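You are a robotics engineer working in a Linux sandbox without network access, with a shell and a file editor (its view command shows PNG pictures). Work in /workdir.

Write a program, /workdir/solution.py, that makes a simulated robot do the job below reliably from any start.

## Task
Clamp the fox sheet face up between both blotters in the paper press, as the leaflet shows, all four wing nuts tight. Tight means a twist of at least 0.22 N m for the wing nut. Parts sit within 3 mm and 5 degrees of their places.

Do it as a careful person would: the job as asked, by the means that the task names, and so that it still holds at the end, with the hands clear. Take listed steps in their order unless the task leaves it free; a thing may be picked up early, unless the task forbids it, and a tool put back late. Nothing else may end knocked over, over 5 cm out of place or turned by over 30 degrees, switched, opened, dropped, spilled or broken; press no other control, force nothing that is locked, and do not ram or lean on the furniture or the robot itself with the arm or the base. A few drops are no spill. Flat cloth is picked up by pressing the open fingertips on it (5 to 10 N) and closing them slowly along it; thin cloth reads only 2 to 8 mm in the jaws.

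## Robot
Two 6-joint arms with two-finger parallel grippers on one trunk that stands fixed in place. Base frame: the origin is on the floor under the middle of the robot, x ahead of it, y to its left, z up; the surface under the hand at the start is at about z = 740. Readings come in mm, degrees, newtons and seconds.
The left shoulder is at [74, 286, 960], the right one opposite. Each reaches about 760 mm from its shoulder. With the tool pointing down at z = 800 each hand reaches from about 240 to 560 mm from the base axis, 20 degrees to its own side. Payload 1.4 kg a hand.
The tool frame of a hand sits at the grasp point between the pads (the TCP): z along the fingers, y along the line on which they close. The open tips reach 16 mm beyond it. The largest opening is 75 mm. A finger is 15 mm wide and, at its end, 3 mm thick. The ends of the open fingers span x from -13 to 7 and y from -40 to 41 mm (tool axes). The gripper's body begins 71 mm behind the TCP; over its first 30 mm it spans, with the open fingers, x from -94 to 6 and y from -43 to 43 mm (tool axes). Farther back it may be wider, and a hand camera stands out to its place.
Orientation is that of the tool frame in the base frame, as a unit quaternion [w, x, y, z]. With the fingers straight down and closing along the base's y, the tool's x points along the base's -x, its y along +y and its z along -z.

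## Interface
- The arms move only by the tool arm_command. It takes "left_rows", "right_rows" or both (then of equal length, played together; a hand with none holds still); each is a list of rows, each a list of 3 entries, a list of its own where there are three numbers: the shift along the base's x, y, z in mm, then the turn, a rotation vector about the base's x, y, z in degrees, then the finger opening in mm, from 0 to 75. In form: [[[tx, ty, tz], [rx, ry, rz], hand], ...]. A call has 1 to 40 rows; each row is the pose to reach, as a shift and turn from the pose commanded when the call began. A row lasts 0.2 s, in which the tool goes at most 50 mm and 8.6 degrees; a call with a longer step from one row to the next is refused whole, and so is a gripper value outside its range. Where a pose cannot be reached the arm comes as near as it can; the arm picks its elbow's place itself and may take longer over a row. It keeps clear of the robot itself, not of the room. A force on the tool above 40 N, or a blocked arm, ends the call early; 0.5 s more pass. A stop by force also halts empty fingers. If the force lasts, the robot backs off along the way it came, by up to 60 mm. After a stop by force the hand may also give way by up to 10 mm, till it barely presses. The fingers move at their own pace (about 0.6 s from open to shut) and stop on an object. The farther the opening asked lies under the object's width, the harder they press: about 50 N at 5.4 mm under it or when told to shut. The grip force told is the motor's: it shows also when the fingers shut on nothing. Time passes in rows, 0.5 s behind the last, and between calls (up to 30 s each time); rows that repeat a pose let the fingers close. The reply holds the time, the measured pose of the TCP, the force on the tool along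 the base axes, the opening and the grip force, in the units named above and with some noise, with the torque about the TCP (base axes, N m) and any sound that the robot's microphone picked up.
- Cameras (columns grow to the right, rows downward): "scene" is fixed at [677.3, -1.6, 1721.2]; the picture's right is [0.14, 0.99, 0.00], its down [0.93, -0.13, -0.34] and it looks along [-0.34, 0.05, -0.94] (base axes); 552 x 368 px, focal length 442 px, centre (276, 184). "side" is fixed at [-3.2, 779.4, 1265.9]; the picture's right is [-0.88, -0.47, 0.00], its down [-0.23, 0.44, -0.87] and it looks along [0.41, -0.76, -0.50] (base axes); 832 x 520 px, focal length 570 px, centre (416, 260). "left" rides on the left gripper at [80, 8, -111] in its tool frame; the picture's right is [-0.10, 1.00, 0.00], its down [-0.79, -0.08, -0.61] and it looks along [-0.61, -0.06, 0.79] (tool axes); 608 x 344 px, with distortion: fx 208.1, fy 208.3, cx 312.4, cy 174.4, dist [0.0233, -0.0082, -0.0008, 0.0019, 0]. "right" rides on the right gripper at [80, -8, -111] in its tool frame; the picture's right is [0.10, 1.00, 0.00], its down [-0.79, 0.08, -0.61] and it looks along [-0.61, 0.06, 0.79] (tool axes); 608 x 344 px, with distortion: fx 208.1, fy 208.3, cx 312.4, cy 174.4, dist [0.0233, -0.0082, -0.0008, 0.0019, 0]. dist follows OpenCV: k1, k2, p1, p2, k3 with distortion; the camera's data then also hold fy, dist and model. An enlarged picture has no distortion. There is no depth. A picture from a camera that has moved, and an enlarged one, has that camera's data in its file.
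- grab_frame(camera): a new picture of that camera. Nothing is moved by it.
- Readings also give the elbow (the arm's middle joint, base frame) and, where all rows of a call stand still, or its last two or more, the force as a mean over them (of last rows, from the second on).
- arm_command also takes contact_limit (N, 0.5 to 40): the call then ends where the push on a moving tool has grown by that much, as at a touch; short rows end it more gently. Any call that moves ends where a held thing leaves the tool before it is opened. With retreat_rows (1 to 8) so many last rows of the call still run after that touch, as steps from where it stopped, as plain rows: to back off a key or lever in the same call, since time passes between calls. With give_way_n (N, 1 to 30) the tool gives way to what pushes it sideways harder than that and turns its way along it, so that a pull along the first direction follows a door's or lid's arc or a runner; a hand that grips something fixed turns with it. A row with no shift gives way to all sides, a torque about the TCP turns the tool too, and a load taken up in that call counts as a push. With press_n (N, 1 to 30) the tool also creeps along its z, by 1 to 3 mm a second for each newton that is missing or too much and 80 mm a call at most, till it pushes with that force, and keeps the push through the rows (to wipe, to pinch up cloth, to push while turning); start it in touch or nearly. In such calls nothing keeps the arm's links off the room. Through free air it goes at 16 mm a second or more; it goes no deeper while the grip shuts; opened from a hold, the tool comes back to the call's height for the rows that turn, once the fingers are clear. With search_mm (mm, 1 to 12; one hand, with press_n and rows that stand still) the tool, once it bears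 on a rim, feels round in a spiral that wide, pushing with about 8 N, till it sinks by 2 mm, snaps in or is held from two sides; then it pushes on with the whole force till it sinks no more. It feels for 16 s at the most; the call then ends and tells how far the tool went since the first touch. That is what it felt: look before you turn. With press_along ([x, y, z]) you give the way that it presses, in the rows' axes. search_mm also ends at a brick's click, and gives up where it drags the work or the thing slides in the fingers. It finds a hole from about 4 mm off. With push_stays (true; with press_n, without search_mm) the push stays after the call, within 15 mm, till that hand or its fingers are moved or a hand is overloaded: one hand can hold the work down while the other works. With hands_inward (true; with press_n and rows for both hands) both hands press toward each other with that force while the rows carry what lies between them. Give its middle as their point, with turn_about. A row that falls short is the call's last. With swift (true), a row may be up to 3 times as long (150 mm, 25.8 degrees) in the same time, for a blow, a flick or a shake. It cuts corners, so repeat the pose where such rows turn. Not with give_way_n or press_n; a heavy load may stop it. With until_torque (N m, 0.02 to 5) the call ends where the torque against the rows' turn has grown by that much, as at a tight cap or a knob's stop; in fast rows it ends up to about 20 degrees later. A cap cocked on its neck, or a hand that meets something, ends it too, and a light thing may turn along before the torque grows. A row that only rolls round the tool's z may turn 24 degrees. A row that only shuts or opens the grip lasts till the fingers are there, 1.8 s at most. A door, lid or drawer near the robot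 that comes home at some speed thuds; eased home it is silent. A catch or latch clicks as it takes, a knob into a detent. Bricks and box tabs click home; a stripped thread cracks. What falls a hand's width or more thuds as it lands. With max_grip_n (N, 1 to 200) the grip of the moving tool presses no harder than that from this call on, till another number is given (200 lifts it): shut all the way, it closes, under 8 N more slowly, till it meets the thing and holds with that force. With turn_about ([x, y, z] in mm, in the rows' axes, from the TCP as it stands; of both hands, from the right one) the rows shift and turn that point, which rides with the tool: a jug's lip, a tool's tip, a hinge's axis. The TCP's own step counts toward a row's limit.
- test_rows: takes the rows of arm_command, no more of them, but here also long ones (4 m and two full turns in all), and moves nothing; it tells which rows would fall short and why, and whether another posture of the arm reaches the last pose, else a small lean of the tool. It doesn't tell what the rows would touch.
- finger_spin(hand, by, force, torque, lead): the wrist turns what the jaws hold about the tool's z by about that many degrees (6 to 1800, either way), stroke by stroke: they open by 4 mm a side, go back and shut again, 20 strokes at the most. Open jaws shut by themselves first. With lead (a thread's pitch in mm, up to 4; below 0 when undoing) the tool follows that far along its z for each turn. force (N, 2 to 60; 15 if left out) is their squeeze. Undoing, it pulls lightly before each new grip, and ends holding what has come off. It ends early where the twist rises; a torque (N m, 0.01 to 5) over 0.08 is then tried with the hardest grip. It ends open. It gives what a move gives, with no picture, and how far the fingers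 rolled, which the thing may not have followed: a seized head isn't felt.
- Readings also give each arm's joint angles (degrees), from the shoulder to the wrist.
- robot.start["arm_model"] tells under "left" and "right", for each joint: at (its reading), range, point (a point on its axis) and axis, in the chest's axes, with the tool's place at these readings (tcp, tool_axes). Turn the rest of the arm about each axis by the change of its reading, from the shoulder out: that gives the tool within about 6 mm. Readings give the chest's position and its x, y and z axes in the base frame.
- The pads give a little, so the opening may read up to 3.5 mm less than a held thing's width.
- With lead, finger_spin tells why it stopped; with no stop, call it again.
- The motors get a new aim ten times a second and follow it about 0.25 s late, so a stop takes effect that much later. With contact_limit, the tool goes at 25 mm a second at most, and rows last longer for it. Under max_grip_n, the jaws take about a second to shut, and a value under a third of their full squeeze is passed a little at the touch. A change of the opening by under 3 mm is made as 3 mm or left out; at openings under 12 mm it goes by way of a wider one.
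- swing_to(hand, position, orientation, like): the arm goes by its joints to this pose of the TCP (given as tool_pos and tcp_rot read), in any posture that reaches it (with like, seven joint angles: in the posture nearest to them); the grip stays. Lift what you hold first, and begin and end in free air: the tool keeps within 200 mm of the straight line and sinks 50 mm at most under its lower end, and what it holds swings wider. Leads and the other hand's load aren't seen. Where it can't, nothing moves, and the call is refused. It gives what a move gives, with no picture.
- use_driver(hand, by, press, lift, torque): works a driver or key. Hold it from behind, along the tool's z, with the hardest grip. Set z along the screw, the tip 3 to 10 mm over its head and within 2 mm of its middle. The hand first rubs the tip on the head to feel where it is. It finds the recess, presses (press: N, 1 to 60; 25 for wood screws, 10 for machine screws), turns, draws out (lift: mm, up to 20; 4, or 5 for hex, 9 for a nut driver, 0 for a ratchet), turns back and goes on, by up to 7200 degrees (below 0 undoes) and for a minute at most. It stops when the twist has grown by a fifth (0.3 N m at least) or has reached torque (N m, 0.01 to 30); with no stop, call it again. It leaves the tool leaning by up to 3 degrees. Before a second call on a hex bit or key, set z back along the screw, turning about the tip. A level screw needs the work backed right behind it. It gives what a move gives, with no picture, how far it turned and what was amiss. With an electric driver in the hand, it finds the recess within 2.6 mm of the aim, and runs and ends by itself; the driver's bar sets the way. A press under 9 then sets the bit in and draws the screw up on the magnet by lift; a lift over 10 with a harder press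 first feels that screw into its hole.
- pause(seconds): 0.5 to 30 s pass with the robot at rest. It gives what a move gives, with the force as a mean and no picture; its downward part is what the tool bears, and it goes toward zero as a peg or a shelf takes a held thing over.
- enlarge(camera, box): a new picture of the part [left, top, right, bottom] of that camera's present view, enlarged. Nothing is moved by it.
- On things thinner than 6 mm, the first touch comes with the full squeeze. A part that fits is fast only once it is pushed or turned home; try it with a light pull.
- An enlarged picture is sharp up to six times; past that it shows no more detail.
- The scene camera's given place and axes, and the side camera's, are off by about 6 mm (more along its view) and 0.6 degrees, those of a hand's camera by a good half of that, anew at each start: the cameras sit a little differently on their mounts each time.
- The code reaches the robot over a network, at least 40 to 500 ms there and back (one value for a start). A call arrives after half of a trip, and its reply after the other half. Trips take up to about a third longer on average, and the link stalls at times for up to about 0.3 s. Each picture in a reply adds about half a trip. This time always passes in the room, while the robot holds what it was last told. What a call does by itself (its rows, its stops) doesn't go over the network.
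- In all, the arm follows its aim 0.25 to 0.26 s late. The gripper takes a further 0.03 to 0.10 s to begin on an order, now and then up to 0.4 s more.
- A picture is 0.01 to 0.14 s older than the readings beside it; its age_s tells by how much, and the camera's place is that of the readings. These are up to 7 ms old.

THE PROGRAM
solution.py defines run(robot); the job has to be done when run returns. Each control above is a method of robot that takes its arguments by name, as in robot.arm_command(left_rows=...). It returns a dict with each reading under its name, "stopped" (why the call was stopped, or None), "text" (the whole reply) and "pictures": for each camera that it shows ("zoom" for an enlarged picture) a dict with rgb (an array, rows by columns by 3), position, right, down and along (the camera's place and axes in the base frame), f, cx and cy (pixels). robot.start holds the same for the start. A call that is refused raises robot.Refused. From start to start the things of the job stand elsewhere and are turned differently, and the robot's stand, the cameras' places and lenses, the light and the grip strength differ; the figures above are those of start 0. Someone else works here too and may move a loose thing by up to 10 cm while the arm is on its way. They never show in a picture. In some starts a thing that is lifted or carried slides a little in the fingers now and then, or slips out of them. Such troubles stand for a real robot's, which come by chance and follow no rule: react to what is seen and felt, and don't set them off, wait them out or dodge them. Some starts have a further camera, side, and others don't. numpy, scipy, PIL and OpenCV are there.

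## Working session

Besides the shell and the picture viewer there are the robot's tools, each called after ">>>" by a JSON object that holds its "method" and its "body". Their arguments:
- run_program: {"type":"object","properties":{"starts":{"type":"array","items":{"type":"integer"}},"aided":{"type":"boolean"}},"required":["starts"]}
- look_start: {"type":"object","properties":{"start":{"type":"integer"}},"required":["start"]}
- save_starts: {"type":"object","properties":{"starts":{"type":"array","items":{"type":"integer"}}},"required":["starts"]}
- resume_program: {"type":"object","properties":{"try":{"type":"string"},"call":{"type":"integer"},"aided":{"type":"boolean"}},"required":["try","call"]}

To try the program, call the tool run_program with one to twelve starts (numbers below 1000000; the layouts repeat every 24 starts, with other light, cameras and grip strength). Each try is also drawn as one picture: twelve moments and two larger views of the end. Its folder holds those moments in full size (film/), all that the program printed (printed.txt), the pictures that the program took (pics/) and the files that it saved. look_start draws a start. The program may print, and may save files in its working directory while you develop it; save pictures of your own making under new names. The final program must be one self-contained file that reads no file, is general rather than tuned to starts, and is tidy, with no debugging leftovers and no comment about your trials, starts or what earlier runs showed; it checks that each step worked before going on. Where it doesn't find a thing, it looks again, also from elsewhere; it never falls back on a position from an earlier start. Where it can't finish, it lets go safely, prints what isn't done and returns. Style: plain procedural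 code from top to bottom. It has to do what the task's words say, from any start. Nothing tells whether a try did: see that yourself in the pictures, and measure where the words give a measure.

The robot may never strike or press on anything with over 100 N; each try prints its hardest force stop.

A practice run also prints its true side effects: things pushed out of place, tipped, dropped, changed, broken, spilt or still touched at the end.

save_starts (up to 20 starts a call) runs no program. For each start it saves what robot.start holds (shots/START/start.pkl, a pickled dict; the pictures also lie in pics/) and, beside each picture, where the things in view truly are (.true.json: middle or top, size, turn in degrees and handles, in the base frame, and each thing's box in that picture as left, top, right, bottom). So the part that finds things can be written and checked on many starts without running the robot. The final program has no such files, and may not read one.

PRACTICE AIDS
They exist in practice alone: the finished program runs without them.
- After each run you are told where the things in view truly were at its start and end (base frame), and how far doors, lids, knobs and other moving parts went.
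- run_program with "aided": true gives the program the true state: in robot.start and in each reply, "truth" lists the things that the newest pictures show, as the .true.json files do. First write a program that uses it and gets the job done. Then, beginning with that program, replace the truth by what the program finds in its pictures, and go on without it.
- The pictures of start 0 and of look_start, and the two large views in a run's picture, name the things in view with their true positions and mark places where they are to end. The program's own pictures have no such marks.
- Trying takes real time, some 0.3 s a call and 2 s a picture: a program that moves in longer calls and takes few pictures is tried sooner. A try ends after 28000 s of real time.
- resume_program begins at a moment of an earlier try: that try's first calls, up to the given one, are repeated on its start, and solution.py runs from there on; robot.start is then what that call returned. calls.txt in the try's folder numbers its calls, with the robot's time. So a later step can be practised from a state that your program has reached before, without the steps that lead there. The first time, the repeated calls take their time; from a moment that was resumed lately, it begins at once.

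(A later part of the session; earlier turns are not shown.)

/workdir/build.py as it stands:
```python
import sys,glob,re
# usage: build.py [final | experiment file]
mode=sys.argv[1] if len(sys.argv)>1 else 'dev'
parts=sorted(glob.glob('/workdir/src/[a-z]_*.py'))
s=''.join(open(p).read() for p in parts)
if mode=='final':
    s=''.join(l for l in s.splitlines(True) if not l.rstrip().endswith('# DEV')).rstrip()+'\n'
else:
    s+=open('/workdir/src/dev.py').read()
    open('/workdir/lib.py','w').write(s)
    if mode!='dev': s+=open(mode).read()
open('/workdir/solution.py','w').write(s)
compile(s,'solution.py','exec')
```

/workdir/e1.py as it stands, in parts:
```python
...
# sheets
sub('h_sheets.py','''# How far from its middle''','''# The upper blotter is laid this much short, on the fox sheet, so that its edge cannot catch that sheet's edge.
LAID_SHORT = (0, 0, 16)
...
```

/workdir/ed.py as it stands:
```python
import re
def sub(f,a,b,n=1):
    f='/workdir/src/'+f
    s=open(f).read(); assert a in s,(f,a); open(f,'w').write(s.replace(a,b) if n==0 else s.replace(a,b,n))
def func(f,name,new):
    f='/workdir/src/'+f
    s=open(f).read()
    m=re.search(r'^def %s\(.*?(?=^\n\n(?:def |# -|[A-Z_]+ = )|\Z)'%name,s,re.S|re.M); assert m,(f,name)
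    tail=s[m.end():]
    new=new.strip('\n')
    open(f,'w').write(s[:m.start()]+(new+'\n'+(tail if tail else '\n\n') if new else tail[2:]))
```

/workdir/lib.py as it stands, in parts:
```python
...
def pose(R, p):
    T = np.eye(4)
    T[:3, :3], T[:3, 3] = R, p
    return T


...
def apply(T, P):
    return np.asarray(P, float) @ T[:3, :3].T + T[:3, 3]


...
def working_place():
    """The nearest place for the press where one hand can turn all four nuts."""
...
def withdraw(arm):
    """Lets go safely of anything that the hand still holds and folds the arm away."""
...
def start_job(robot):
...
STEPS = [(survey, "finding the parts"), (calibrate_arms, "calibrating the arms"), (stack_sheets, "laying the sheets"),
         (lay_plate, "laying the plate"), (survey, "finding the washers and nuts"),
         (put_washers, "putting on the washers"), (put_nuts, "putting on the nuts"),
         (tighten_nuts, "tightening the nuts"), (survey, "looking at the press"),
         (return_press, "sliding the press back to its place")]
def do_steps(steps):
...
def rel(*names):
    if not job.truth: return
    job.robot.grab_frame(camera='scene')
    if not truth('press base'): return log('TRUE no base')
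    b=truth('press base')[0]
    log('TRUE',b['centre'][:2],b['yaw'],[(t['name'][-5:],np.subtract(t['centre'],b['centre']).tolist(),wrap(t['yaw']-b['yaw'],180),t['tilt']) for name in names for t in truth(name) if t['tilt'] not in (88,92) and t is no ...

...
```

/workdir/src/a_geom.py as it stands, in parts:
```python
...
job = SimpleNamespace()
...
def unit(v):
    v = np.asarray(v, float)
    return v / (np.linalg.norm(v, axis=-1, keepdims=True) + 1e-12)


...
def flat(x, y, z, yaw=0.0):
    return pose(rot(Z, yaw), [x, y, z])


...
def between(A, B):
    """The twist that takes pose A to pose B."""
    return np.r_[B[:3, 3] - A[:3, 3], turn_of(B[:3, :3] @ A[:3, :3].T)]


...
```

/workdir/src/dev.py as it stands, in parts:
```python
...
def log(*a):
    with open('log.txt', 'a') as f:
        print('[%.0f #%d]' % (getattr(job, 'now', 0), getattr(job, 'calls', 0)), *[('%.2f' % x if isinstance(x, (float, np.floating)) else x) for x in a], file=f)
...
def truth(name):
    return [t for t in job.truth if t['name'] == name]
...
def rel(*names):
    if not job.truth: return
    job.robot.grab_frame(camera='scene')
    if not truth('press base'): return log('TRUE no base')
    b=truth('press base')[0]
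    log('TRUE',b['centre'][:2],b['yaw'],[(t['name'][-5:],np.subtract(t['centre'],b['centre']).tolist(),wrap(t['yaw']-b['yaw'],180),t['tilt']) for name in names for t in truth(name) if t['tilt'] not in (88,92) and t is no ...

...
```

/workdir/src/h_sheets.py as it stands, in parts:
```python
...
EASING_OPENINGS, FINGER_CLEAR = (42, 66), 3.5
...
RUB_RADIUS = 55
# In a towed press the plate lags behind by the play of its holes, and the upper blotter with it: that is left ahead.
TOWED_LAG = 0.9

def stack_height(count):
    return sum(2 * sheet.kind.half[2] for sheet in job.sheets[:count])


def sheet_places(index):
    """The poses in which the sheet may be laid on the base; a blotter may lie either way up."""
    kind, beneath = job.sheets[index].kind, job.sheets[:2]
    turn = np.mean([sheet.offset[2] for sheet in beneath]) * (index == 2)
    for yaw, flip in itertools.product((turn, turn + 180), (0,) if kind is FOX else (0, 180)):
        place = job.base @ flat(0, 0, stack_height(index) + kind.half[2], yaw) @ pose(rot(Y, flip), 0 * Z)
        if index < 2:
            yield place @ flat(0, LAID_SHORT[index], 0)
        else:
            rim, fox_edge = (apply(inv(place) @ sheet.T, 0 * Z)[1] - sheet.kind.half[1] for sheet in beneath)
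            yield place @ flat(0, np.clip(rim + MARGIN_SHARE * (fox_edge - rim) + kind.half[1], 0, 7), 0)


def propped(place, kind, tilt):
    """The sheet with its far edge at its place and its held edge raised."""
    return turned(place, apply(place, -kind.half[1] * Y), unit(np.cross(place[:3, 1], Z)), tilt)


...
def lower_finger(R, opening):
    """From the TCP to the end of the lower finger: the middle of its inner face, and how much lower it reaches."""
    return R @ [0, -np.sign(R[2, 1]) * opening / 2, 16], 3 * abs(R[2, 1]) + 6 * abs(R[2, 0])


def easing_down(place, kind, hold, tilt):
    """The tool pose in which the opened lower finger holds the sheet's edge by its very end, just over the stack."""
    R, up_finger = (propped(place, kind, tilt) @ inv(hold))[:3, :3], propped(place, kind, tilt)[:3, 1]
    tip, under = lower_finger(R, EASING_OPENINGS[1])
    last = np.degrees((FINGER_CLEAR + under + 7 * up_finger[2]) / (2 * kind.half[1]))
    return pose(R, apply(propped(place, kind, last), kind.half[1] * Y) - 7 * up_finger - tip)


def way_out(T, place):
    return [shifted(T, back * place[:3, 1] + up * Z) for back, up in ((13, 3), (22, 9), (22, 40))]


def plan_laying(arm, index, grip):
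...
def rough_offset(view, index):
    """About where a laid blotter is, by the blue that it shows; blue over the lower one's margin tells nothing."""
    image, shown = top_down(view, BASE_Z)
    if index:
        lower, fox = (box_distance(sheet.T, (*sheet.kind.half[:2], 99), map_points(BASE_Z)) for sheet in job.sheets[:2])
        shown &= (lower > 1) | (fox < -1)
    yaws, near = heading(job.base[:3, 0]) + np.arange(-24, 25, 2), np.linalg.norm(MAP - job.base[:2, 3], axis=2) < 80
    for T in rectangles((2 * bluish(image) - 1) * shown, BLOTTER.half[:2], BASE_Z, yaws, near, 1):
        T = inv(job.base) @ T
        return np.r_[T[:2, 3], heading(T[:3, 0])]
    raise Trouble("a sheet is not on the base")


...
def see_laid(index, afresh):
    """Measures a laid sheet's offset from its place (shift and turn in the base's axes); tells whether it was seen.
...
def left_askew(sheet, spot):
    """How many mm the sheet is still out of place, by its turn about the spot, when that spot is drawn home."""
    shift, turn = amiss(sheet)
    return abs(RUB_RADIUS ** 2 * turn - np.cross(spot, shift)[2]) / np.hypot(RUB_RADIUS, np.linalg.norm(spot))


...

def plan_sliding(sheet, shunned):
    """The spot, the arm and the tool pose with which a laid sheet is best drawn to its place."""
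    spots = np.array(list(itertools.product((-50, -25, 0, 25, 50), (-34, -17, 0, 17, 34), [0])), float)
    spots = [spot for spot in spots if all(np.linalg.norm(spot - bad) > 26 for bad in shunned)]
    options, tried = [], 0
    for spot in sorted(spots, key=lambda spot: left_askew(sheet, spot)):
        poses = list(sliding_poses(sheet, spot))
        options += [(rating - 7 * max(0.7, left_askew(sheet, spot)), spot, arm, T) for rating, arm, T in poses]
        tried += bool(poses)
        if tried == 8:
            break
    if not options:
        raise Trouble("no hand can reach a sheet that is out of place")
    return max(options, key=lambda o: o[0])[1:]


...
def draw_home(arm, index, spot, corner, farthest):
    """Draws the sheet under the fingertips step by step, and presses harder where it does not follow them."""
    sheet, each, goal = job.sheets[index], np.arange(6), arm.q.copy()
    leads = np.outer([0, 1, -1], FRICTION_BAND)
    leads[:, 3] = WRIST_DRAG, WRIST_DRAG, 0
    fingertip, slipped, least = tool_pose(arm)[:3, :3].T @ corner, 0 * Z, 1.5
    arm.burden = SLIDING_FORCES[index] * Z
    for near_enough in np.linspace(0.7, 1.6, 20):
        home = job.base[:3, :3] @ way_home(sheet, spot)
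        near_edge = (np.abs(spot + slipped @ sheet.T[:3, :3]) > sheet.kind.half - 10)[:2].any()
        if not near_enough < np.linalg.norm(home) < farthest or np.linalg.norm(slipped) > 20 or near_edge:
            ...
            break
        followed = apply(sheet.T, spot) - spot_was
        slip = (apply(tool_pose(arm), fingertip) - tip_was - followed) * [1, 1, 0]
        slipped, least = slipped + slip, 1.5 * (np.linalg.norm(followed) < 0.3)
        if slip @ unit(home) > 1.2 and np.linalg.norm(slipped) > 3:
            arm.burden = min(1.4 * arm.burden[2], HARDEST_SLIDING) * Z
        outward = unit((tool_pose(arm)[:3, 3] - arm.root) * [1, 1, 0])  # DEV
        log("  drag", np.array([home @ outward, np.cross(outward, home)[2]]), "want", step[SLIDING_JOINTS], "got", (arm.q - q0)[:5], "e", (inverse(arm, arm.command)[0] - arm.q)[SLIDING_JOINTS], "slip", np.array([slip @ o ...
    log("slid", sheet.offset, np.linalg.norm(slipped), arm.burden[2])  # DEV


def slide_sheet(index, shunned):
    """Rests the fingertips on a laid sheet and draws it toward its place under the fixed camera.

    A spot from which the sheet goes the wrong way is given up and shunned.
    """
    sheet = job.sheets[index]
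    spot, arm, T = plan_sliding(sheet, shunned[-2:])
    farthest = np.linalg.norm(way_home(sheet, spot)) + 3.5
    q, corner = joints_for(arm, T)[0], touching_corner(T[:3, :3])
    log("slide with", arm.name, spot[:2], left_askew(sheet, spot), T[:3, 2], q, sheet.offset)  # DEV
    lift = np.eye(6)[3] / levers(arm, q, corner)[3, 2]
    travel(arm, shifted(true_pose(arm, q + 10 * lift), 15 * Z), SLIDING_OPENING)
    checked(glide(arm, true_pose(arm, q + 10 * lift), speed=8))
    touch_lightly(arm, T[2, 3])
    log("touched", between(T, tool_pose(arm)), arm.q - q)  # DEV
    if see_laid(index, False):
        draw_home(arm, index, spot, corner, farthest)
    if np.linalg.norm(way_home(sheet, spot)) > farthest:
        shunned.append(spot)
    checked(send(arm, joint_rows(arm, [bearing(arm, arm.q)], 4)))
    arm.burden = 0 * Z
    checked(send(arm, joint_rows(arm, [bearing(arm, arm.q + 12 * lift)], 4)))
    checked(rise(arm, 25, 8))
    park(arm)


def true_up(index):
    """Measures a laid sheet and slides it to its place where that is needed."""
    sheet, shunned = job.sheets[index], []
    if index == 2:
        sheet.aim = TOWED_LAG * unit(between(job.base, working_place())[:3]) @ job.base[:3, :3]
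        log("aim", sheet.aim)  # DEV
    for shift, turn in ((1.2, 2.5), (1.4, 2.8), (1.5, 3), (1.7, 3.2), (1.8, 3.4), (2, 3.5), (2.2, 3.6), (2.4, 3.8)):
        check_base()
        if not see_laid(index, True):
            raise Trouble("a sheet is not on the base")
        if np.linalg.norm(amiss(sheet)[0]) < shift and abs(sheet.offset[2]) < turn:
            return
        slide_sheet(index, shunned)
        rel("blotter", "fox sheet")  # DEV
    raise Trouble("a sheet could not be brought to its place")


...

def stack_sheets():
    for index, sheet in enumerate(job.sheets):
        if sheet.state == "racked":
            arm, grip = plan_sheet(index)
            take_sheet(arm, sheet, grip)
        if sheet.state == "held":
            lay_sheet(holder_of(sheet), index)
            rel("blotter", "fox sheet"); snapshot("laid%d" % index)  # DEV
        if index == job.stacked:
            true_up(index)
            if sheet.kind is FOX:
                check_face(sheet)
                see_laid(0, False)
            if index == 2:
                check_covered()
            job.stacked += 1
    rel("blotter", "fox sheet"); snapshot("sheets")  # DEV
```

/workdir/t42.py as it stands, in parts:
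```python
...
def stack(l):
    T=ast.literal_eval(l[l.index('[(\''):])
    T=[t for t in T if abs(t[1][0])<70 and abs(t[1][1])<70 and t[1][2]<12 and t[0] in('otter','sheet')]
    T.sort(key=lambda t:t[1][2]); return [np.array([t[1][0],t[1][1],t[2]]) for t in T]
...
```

View /workdir/pics/m.png

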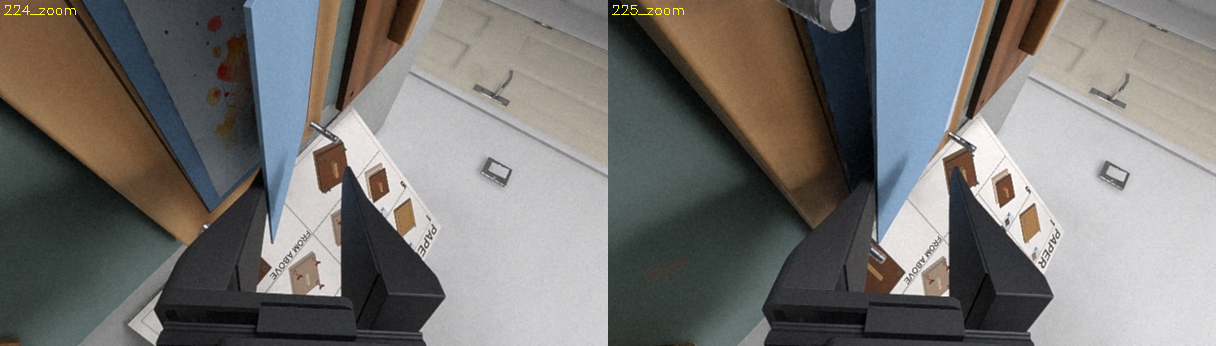

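```bash
cd /workdir && python3 - <<'E'
from ed import *
f='h_sheets.py'
sub(f,'''def plan_sliding(sheet, shunned):''','''def plan_sliding(sheet, shunned, skidders):''')
sub(f,'''        options += [(rating - 7 * max(0.7, left_askew(sheet, spot)), spot, arm, T) for rating, arm, T in poses]
''','''        options += [(rating - 7 * max(0.7, left_askew(sheet, spot)) - 12 * skidders.count(arm.name), spot, arm, T)
                    for rating, arm, T in poses]
''')
sub(f,'''    """Draws the sheet under the fingertips step by step, and presses harder where it does not follow them."""
''','''    """Draws the sheet under the fingertips step by step, harder where it stays behind; tells how far they skidded."""
''')
sub(f,'''    log("slid", sheet.offset, np.linalg.norm(slipped), arm.burden[2])  # DEV
''','''    log("slid", sheet.offset, np.linalg.norm(slipped), arm.burden[2])  # DEV
    return np.linalg.norm(slipped)
''')
sub(f,'''def slide_sheet(index, shunned):''','''def slide_sheet(index, shunned, skidders):''')
sub(f,'''    A spot from which the sheet goes the wrong way is given up and shunned.
''','''    A spot from which the sheet goes the wrong way is shunned after that, and so is a hand that only skids over it.
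''')
sub(f,"plan_sliding(sheet, shunned[-2:])","plan_sliding(sheet, shunned[-2:], skidders)")
sub(f,'''    if see_laid(index, False):
        draw_home(arm, index, spot, corner, farthest)
''','''    if see_laid(index, False) and draw_home(arm, index, spot, corner, farthest) > 15:
        skidders.append(arm.name)
''')
sub(f,"sheet, shunned = job.sheets[index], []","sheet, shunned, skidders = job.sheets[index], [], []")
sub(f,"slide_sheet(index, shunned)\n","slide_sheet(index, shunned, skidders)\n")
sub('dev.py',"for name in names for t in truth(name)","for name in ('blotter','fox sheet','press plate') for t in truth(name)")
func(f,'easing_down','''
def easing_down(place, kind, hold, tilt):
    """The tool pose in which the opened lower finger holds the sheet's edge by its very end, just over the stack.

    The finger keeps to its spot along that edge, as it would draw the sheet sideways with it.
    """
    R, up_finger = (propped(place, kind, tilt) @ inv(hold))[:3, :3], propped(place, kind, tilt)[:3, 1]
    tip, under = lower_finger(R, EASING_OPENINGS[1])
    last = np.degrees((FINGER_CLEAR + under + 7 * up_finger[2]) / (2 * kind.half[1]))
    spot = apply(inv(hold), 16 * Z) * X + kind.half[1] * Y
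    return pose(R, apply(propped(place, kind, last), spot) - 7 * up_finger - tip)
''')
sub(f,'''# In a towed press the plate lags behind by the play of its holes, and the upper blotter with it: that is left ahead.
TOWED_LAG = 0.9''','''# In a towed press the plate lags behind by the play of its holes, and the upper sheets with it: they are left ahead.
TOWED_LAG = 0.6''')
sub(f,"    if index == 2:\n        sheet.aim","    if index:\n        sheet.aim")
E
for s in 164 169 170 174 175; do echo == $s; grep "TRUE\|snapshot laid\|snapshot plate\| 120$\|TOW" runs/085_start$s/log.txt | sed -e "s/\.0\b//g; s/('otter', \[[0-9-]*, [0-9-]*, 39\], [0-9-]*, 90),* *//g" | cut -c1-150 | awk '/snapshot laid1/{p=1} p' | head -14; done
```

```text
== 164
[155 #114] snapshot laid1
[155 #116] 035_laid 1 [ 0.15 -0.7  -0.6 ] 0.98 120
[155 #118] 036_laid 0 [-0.4  -1.09  0.78] 0.99 120
[190 #140] TRUE [466, 19] -89.00 [('otter', [-1, -1, -5], 1, 0), ('otter', [0, 0, -2], 0, 0), ('sheet', [0, -1, -4], -1, 0)]
[190 #140] snapshot laid2
[190 #142] 043_laid 2 [0.75 0.21 0.27] 0.91 120
[226 #161] TRUE [466, 19] -89.00 [('otter', [-1, -1, -5], 1, 0), ('otter', [-1, 1, -2], 0, 0), ('sheet', [0, -1, -4], -1, 0)]
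[226 #163] 049_laid 2 [-0.4   0.36  0.18] 0.85 120
[226 #165] TRUE [466, 19] -89.00 [('otter', [-1, -1, -5], 1, 0), ('otter', [-1, 1, -2], 0, 0), ('sheet', [0, -1, -4], -1, 0)]
[259 #194] TRUE [466, 19] -89.00 [('plate', [-3, 2, 54], 1, 2)]
[266 #197] TRUE [466, 19] -89.00 [('plate', [-4, 3, 48], 0, 0)]
[276 #209] TRUE [466, 19] -89.00 [('plate', [-4, 3, 55], 0, 3)]
[284 #212] TRUE [466, 19] -89.00 [('plate', [-2, 2, 49], -1, 1)]
[292 #221] TRUE [466, 19] -89.00 [('plate', [-4, 3, 55], 0, 3)]
== 169
[229 #189] snapshot laid1
[229 #191] 062_laid 1 [1.45 2.7  0.27] 0.97 120
[264 #212] TRUE [508, 200] -90.00 [('otter', [0, -1, -5], -2, 0), ('sheet', [0, 0, -4], 0, 0)]
[264 #214] 069_laid 1 [0.4  0.25 0.18] 0.98 120
[264 #216] 070_laid 0 [-0.21 -0.84 -1.82] 0.98 120
[302 #240] TRUE [508, 200] -90.00 [('otter', [0, -1, -5], -2, 0), ('otter', [-2, 5, -2], -1, 0), ('sheet', [0, 0, -4], 0, 0)]
[302 #240] snapshot laid2
[302 #242] 077_laid 2 [-1.88  4.56 -0.8 ] 0.87 120
[346 #271] TRUE [508, 200] -90.00 [('otter', [0, -1, -5], -2, 0), ('otter', [-1, 0, -2], -1, 0), ('sheet', [0, 0, -4], 0, 0)]
[346 #273] 087_laid 2 [-0.61  0.41 -0.98] 0.90 120
[346 #275] TRUE [508, 200] -90.00 [('otter', [0, -1, -5], -2, 0), ('otter', [-1, 0, -2], -1, 0), ('sheet', [0, 0, -4], 0, 0)]
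[377 #306] TRUE [508, 200] -90.00 [('plate', [-1, 1, 53], 0, 1)]
[398 #318] TRUE [508, 200] -90.00 [('otter', [0, -1, -5], -2, 0), ('otter', [-1, 0, -2], -1, 0), ('plate', [-1, 1, 18], 0, 0)]
[398 #318] snapshot plate
== 170
[209 #157] snapshot laid1
[209 #159] 051_laid 1 [-2.45 -0.85 -1.29] 0.97 120
[258 #200] TRUE [508, 200] -90.00 [('otter', [0, 1, -5], 0, 0), ('sheet', [-1, 0, -4], -1, 0)]
[258 #202] 068_laid 1 [-0.55 -0.1  -1.29] 0.98 120
[258 #204] 069_laid 0 [-0.29  1.13 -0.09] 0.99 120
[360 #284] TRUE [508, 200] -90.00 [('otter', [0, 1, -5], 0, 0), ('otter', [-2, -2, -2], -1, 0), ('sheet', [-1, 0, -4], -1, 0)]
[360 #284] snapshot laid2
[360 #286] 102_laid 2 [-1.98 -2.6  -0.69] 0.87 120
[401 #311] TRUE [508, 200] -90.00 [('otter', [0, 1, -5], 0, 0), ('otter', [-1, 1, -2], 0, 0), ('sheet', [-1, 0, -4], -1, 0)]
[401 #313] 111_laid 2 [-0.99  0.45 -0.6 ] 0.98 120
[401 #315] TRUE [508, 200] -90.00 [('otter', [0, 1, -5], 0, 0), ('otter', [-1, 1, -2], 0, 0), ('sheet', [-1, 0, -4], -1, 0)]
[428 #340] TRUE [508, 200] -90.00 [('plate', [-1, 1, 54], -1, 0)]
[452 #352] TRUE [508, 200] -90.00 [('otter', [0, 1, -5], 0, 0), ('otter', [-1, 1, -2], 0, 0), ('plate', [-1, 1, 18], 0, 0)]
[452 #352] snapshot plate
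== 174
[209 #157] snapshot laid1
[209 #159] 051_laid 1 [ 0.45  0.55 -0.87] 0.98 120
[209 #161] 052_laid 0 [ 0.28 -0.38 -0.51] 0.99 120
[246 #185] TRUE [508, 0] -90.00 [('otter', [0, 0, -5], 0, 0), ('otter', [0, -3, -2], -1, 0), ('sheet', [0, 1, -4], -1, 0)]
[246 #185] snapshot laid2
[246 #187] 059_laid 2 [-0.19 -3.53 -1.58] 0.90 120
[297 #228] TRUE [508, 0] -90.00 [('otter', [0, 0, -5], 0, 0), ('otter', [0, 2, -2], -1, 0), ('sheet', [0, 1, -4], -1, 0)]
[297 #230] 076_laid 2 [-0.42  1.92 -1.07] 0.85 120
[297 #232] TRUE [508, 0] -90.00 [('otter', [0, 0, -5], 0, 0), ('otter', [0, 2, -2], -1, 0), ('sheet', [0, 1, -4], -1, 0)]
[326 #257] TRUE [508, 0] -90.00 [('plate', [-1, 0, 52], 0, 0)]
[350 #269] TRUE [508, 0] -90.00 [('otter', [0, 0, -5], 0, 0), ('otter', [0, 2, -2], -1, 0), ('plate', [-1, 1, 18], 0, 0)]
[350 #269] snapshot plate
[497 #408] TOW left 1 [-90. 165.   0.] [-107.5   146.29    0.      0.      0.    -11.92] 12.00
[541 #429] TRUE [385, 146] -105.00 [('otter', [0, 0, -5], 0, 1), ('otter', [1, 1, -2], -1, 1), ('plate', [-1, 0, 18], 0, 1)]
== 175
[194 #161] snapshot laid1
[194 #163] 051_laid 1 [ 0.85 -0.3  -0.09] 0.99 120
[194 #165] 052_laid 0 [ 0.5  -0.41 -1.49] 0.99 120
[233 #192] TRUE [508, 100] -90.00 [('otter', [1, 0, -5], -1, 0), ('otter', [0, 1, -2], 0, 0), ('sheet', [1, 0, -4], 0, 0)]
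[233 #192] snapshot laid2
[233 #194] 059_laid 2 [-0.35  1.19 -0.2 ] 0.99 120
[233 #196] TRUE [508, 100] -90.00 [('otter', [1, 0, -5], -1, 0), ('otter', [0, 1, -2], 0, 0), ('sheet', [1, 0, -4], 0, 0)]
[258 #218] TRUE [508, 100] -90.00 [('plate', [-1, 0, 55], 0, 0)]
[279 #230] TRUE [508, 100] -90.00 [('otter', [1, 0, -5], -1, 0), ('otter', [0, 1, -2], 0, 0), ('plate', [-1, 0, 18], 0, 0)]
[279 #230] snapshot plate
[402 #363] TOW left 1 [-90. 105.   0.] [-96.35  97.42   0.     0.     0.    -4.59] 12.00
[440 #383] TRUE [401, 198] -96.00 [('otter', [1, 0, -5], -1, 1), ('otter', [1, 0, -2], 0, 1), ('plate', [0, 0, 18], 0, 1)]
[546 #484] TRUE [401, 198] -96.00 [('otter', [1, 0, -5], -1, 1), ('otter', [1, 1, -2], 1, 1), ('plate', [0, 0, 18], 1, 1), ('asher', [-104, -65, 13], 
[546 #485] TRUE [401, 198] -96.00 []
```

```bash
cd /workdir && grep -n "def unit" -A3 src/a_geom.py; sed -n 1,60p src/l_moving.py; grep -n "def new_part" -A4 src/*.py
```

```text
52:def unit(v):
53-    v = np.asarray(v, float)
54-    return v / (np.linalg.norm(v, axis=-1, keepdims=True) + 1e-12)
55-
# ---------------------------------------------------------------- moving things to where the arms can work

# The larger this is, in square mm, the later the towed press swings in behind its stud.
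SWING_LAG = 36000


def see_press(guesses, reach):
    """Measures with the fixed camera where the closed press stands, which is near one of the guessed bases."""
    plates = [base @ inv(job.base) @ job.plate.T for base in guesses]
    view = scene_view([apply(T, corners(PRESS)) for T in plates], reach + 15)
    guesses = nudged(best_overlaps(view, COVERED_PLATE, plates, reach)[0])
    T, found = best_fit(view, COVERED_PLATE, guesses, 5, [30, 30, 0.02, 0.02, 0.02, 5], 0.9)
    show("press", view, between(plates[0], T), found)  # DEV
    if found < 0.6:
        raise Trouble("the press is not where it was")
    press_is_at(levelled(levelled(T, job.plate.T[2, 3]) @ inv(job.plate.T) @ job.base, BASE_Z))


def leading_seat(shift):
    return max(job.seats, key=lambda seat: stud_tip(seat) @ shift)


def towed(shift):
    """Where the base ends when its leading stud is drawn along by the shift: it swings in behind that stud."""
    seat, base = leading_seat(shift), job.base
    for _ in range(5):
        tip = stud_tip(seat, base)
        swing_in = np.degrees(np.cross(tip - base[:3, 3], shift / 5)[2] / SWING_LAG)
        base = shifted(turned(base, tip, Z, swing_in), shift / 5)
    return base


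def off_path(target, points):
    """How far the points lie from the ground that the press may sweep on its way to the target."""
    way = between(job.base, target)
    return np.min([box_distance(twisted(job.base, share * way * [1, 1, 1, 1, 1, turn]), (*PRESS, 200), points)
                   for share in np.linspace(0, 1, 10) for turn in (0.3, 1.5)], axis=0)


def within_one_reach(base, spare):
    seats = sorted(job.seats, key=lambda seat: -stud_tip(seat, base)[0])
    return any(all(spin_room(arm, seat, base) > spare for seat in seats) for arm in job.arms)


def working_place():
    """The nearest place for the press where one hand can turn all four nuts."""
    if within_one_reach(job.base, 6 if job.home is None else 2) and over_board(job.base[:3, 3], -22):
        return job.base
    rack = apply(job.rack, along_sides(corners((50, 70)), 6)[0])
    grid = itertools.product(range(-200, 41, 10), range(-105, 361, 15), [0])
    shifts = sorted(grid, key=lambda d: np.hypot(1.2 * d[0], d[1]))
    bases = [towed(np.array(shift, float)) for shift in shifts if np.hypot(*shift[:2]) > 24]
    for inset, spare in ((72, 15), (58, 12), (45, 9), (40, 7), (32, 5)):
        for base in bases:
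            if (over_board(base[:3, 3], -inset) and within_one_reach(base, spare)
                    and off_path(base, rack).min() > min(10, off_path(job.base, rack).min() - 3)):
                return base
    raise Trouble("there is no place where a hand reaches all four studs")


src/e_survey.py:8:def new_part(kind, T, state="loose"):
src/e_survey.py-9-    return SimpleNamespace(kind=kind, T=T, state=state, offset=np.zeros(3), aim=np.zeros(3))
src/e_survey.py-10-
src/e_survey.py-11-
src/e_survey.py-12-def box_of(part):
```

```bash
cd /workdir && python3 - <<'E'
from ed import *
f='h_sheets.py'
sub(f,"TOWED_LAG = 0.6","TOWED_LAG = 0.9")
sub(f,'''    if index:
        sheet.aim = TOWED_LAG * unit(between(job.base, working_place())[:3]) @ job.base[:3, :3]
        log("aim", sheet.aim)  # DEV
''','')
sub(f,'''def stack_sheets():
    for index, sheet in enumerate(job.sheets):
''','''def stack_sheets():
    lead = TOWED_LAG * unit(between(job.base, working_place())[:3]) @ job.base[:3, :3]
    log("aim", lead)  # DEV
    for index, sheet in enumerate(job.sheets):
        sheet.aim = lead * (index > 0)
''')
sub(f,'''    kind, beneath = job.sheets[index].kind, job.sheets[:2]
''','''    kind, aim, beneath = job.sheets[index].kind, job.sheets[index].aim, job.sheets[:2]
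''')
sub(f,"place = job.base @ flat(0, 0, stack_height(index) + kind.half[2], yaw)","place = job.base @ flat(*aim[:2], stack_height(index) + kind.half[2], yaw)")
E
grep -n "def between" -A5 src/a_geom.py; grep -h "\] aim" runs/084_*/log.txt runs/085_*/log.txt | tr '\n' ' '
cat > exp51.py <<'E'
def run(robot):
    start_job(robot)
    do_steps(STEPS[:3])
    rel()
    for arm in job.arms: withdraw(arm)
E
python3 build.py exp51.py; for d in runs/084_*; do echo $d $(grep "_held" $d/log.txt | awk -F'[][]' '{split($4,a," "); if (a[1]^2+a[2]^2>30) print a[1],a[2]}'); done
```

```text
89:def between(A, B):
90-    """The twist that takes pose A to pose B."""
91-    return np.r_[B[:3, 3] - A[:3, 3], turn_of(B[:3, :3] @ A[:3, :3].T)]
92-
93-
94-def heading(v):
[320 #232] aim [-0.66  0.61  0.  ] [252 #189] aim [-0.53  0.73  0.  ] [227 #170] aim [0.81 0.4  0.  ] [329 #261] aim [ 0.8  -0.41  0.  ] [694 #553] aim [ 0.8  -0.41  0.  ] [1582 #1007] aim [-0.65  0.62  0.  ] [276 #195] aim [-0.66  0.61  0.  ] [332 #263] aim [-0.7   0.56  0.  ] [234 #194] aim [-0.69  0.58  0.  ] [287 #221] aim [-0.7   0.56  0.  ] [359 #312] aim [-0.7   0.57  0.  ] [280 #202] aim [-0.53  0.73  0.  ] [331 #280] aim [-0.58  0.69  0.  ] [190 #140] aim [-0.66  0.61  0.  ] [302 #240] aim [-0.66  0.61  0.  ] [360 #284] aim [-0.7   0.56  0.  ] [241 #196] aim [-0.69  0.58  0.  ] [246 #185] aim [-0.53  0.73  0.  ] [233 #192] aim [-0.58  0.69  0.  ] runs/084_start164 -10.29 -1.39
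runs/084_start165
runs/084_start166
runs/084_start167 -0.79 7.06
runs/084_start168
runs/084_start169 -5.14 4.99
runs/084_start170 -4.45 3.78 -9.19 4.64
runs/084_start171 -10.09 2.44
runs/084_start172
runs/084_start173 -5.64 5.42 -14.7 -1.11 -8.19 0.55
runs/084_start174
runs/084_start175
```

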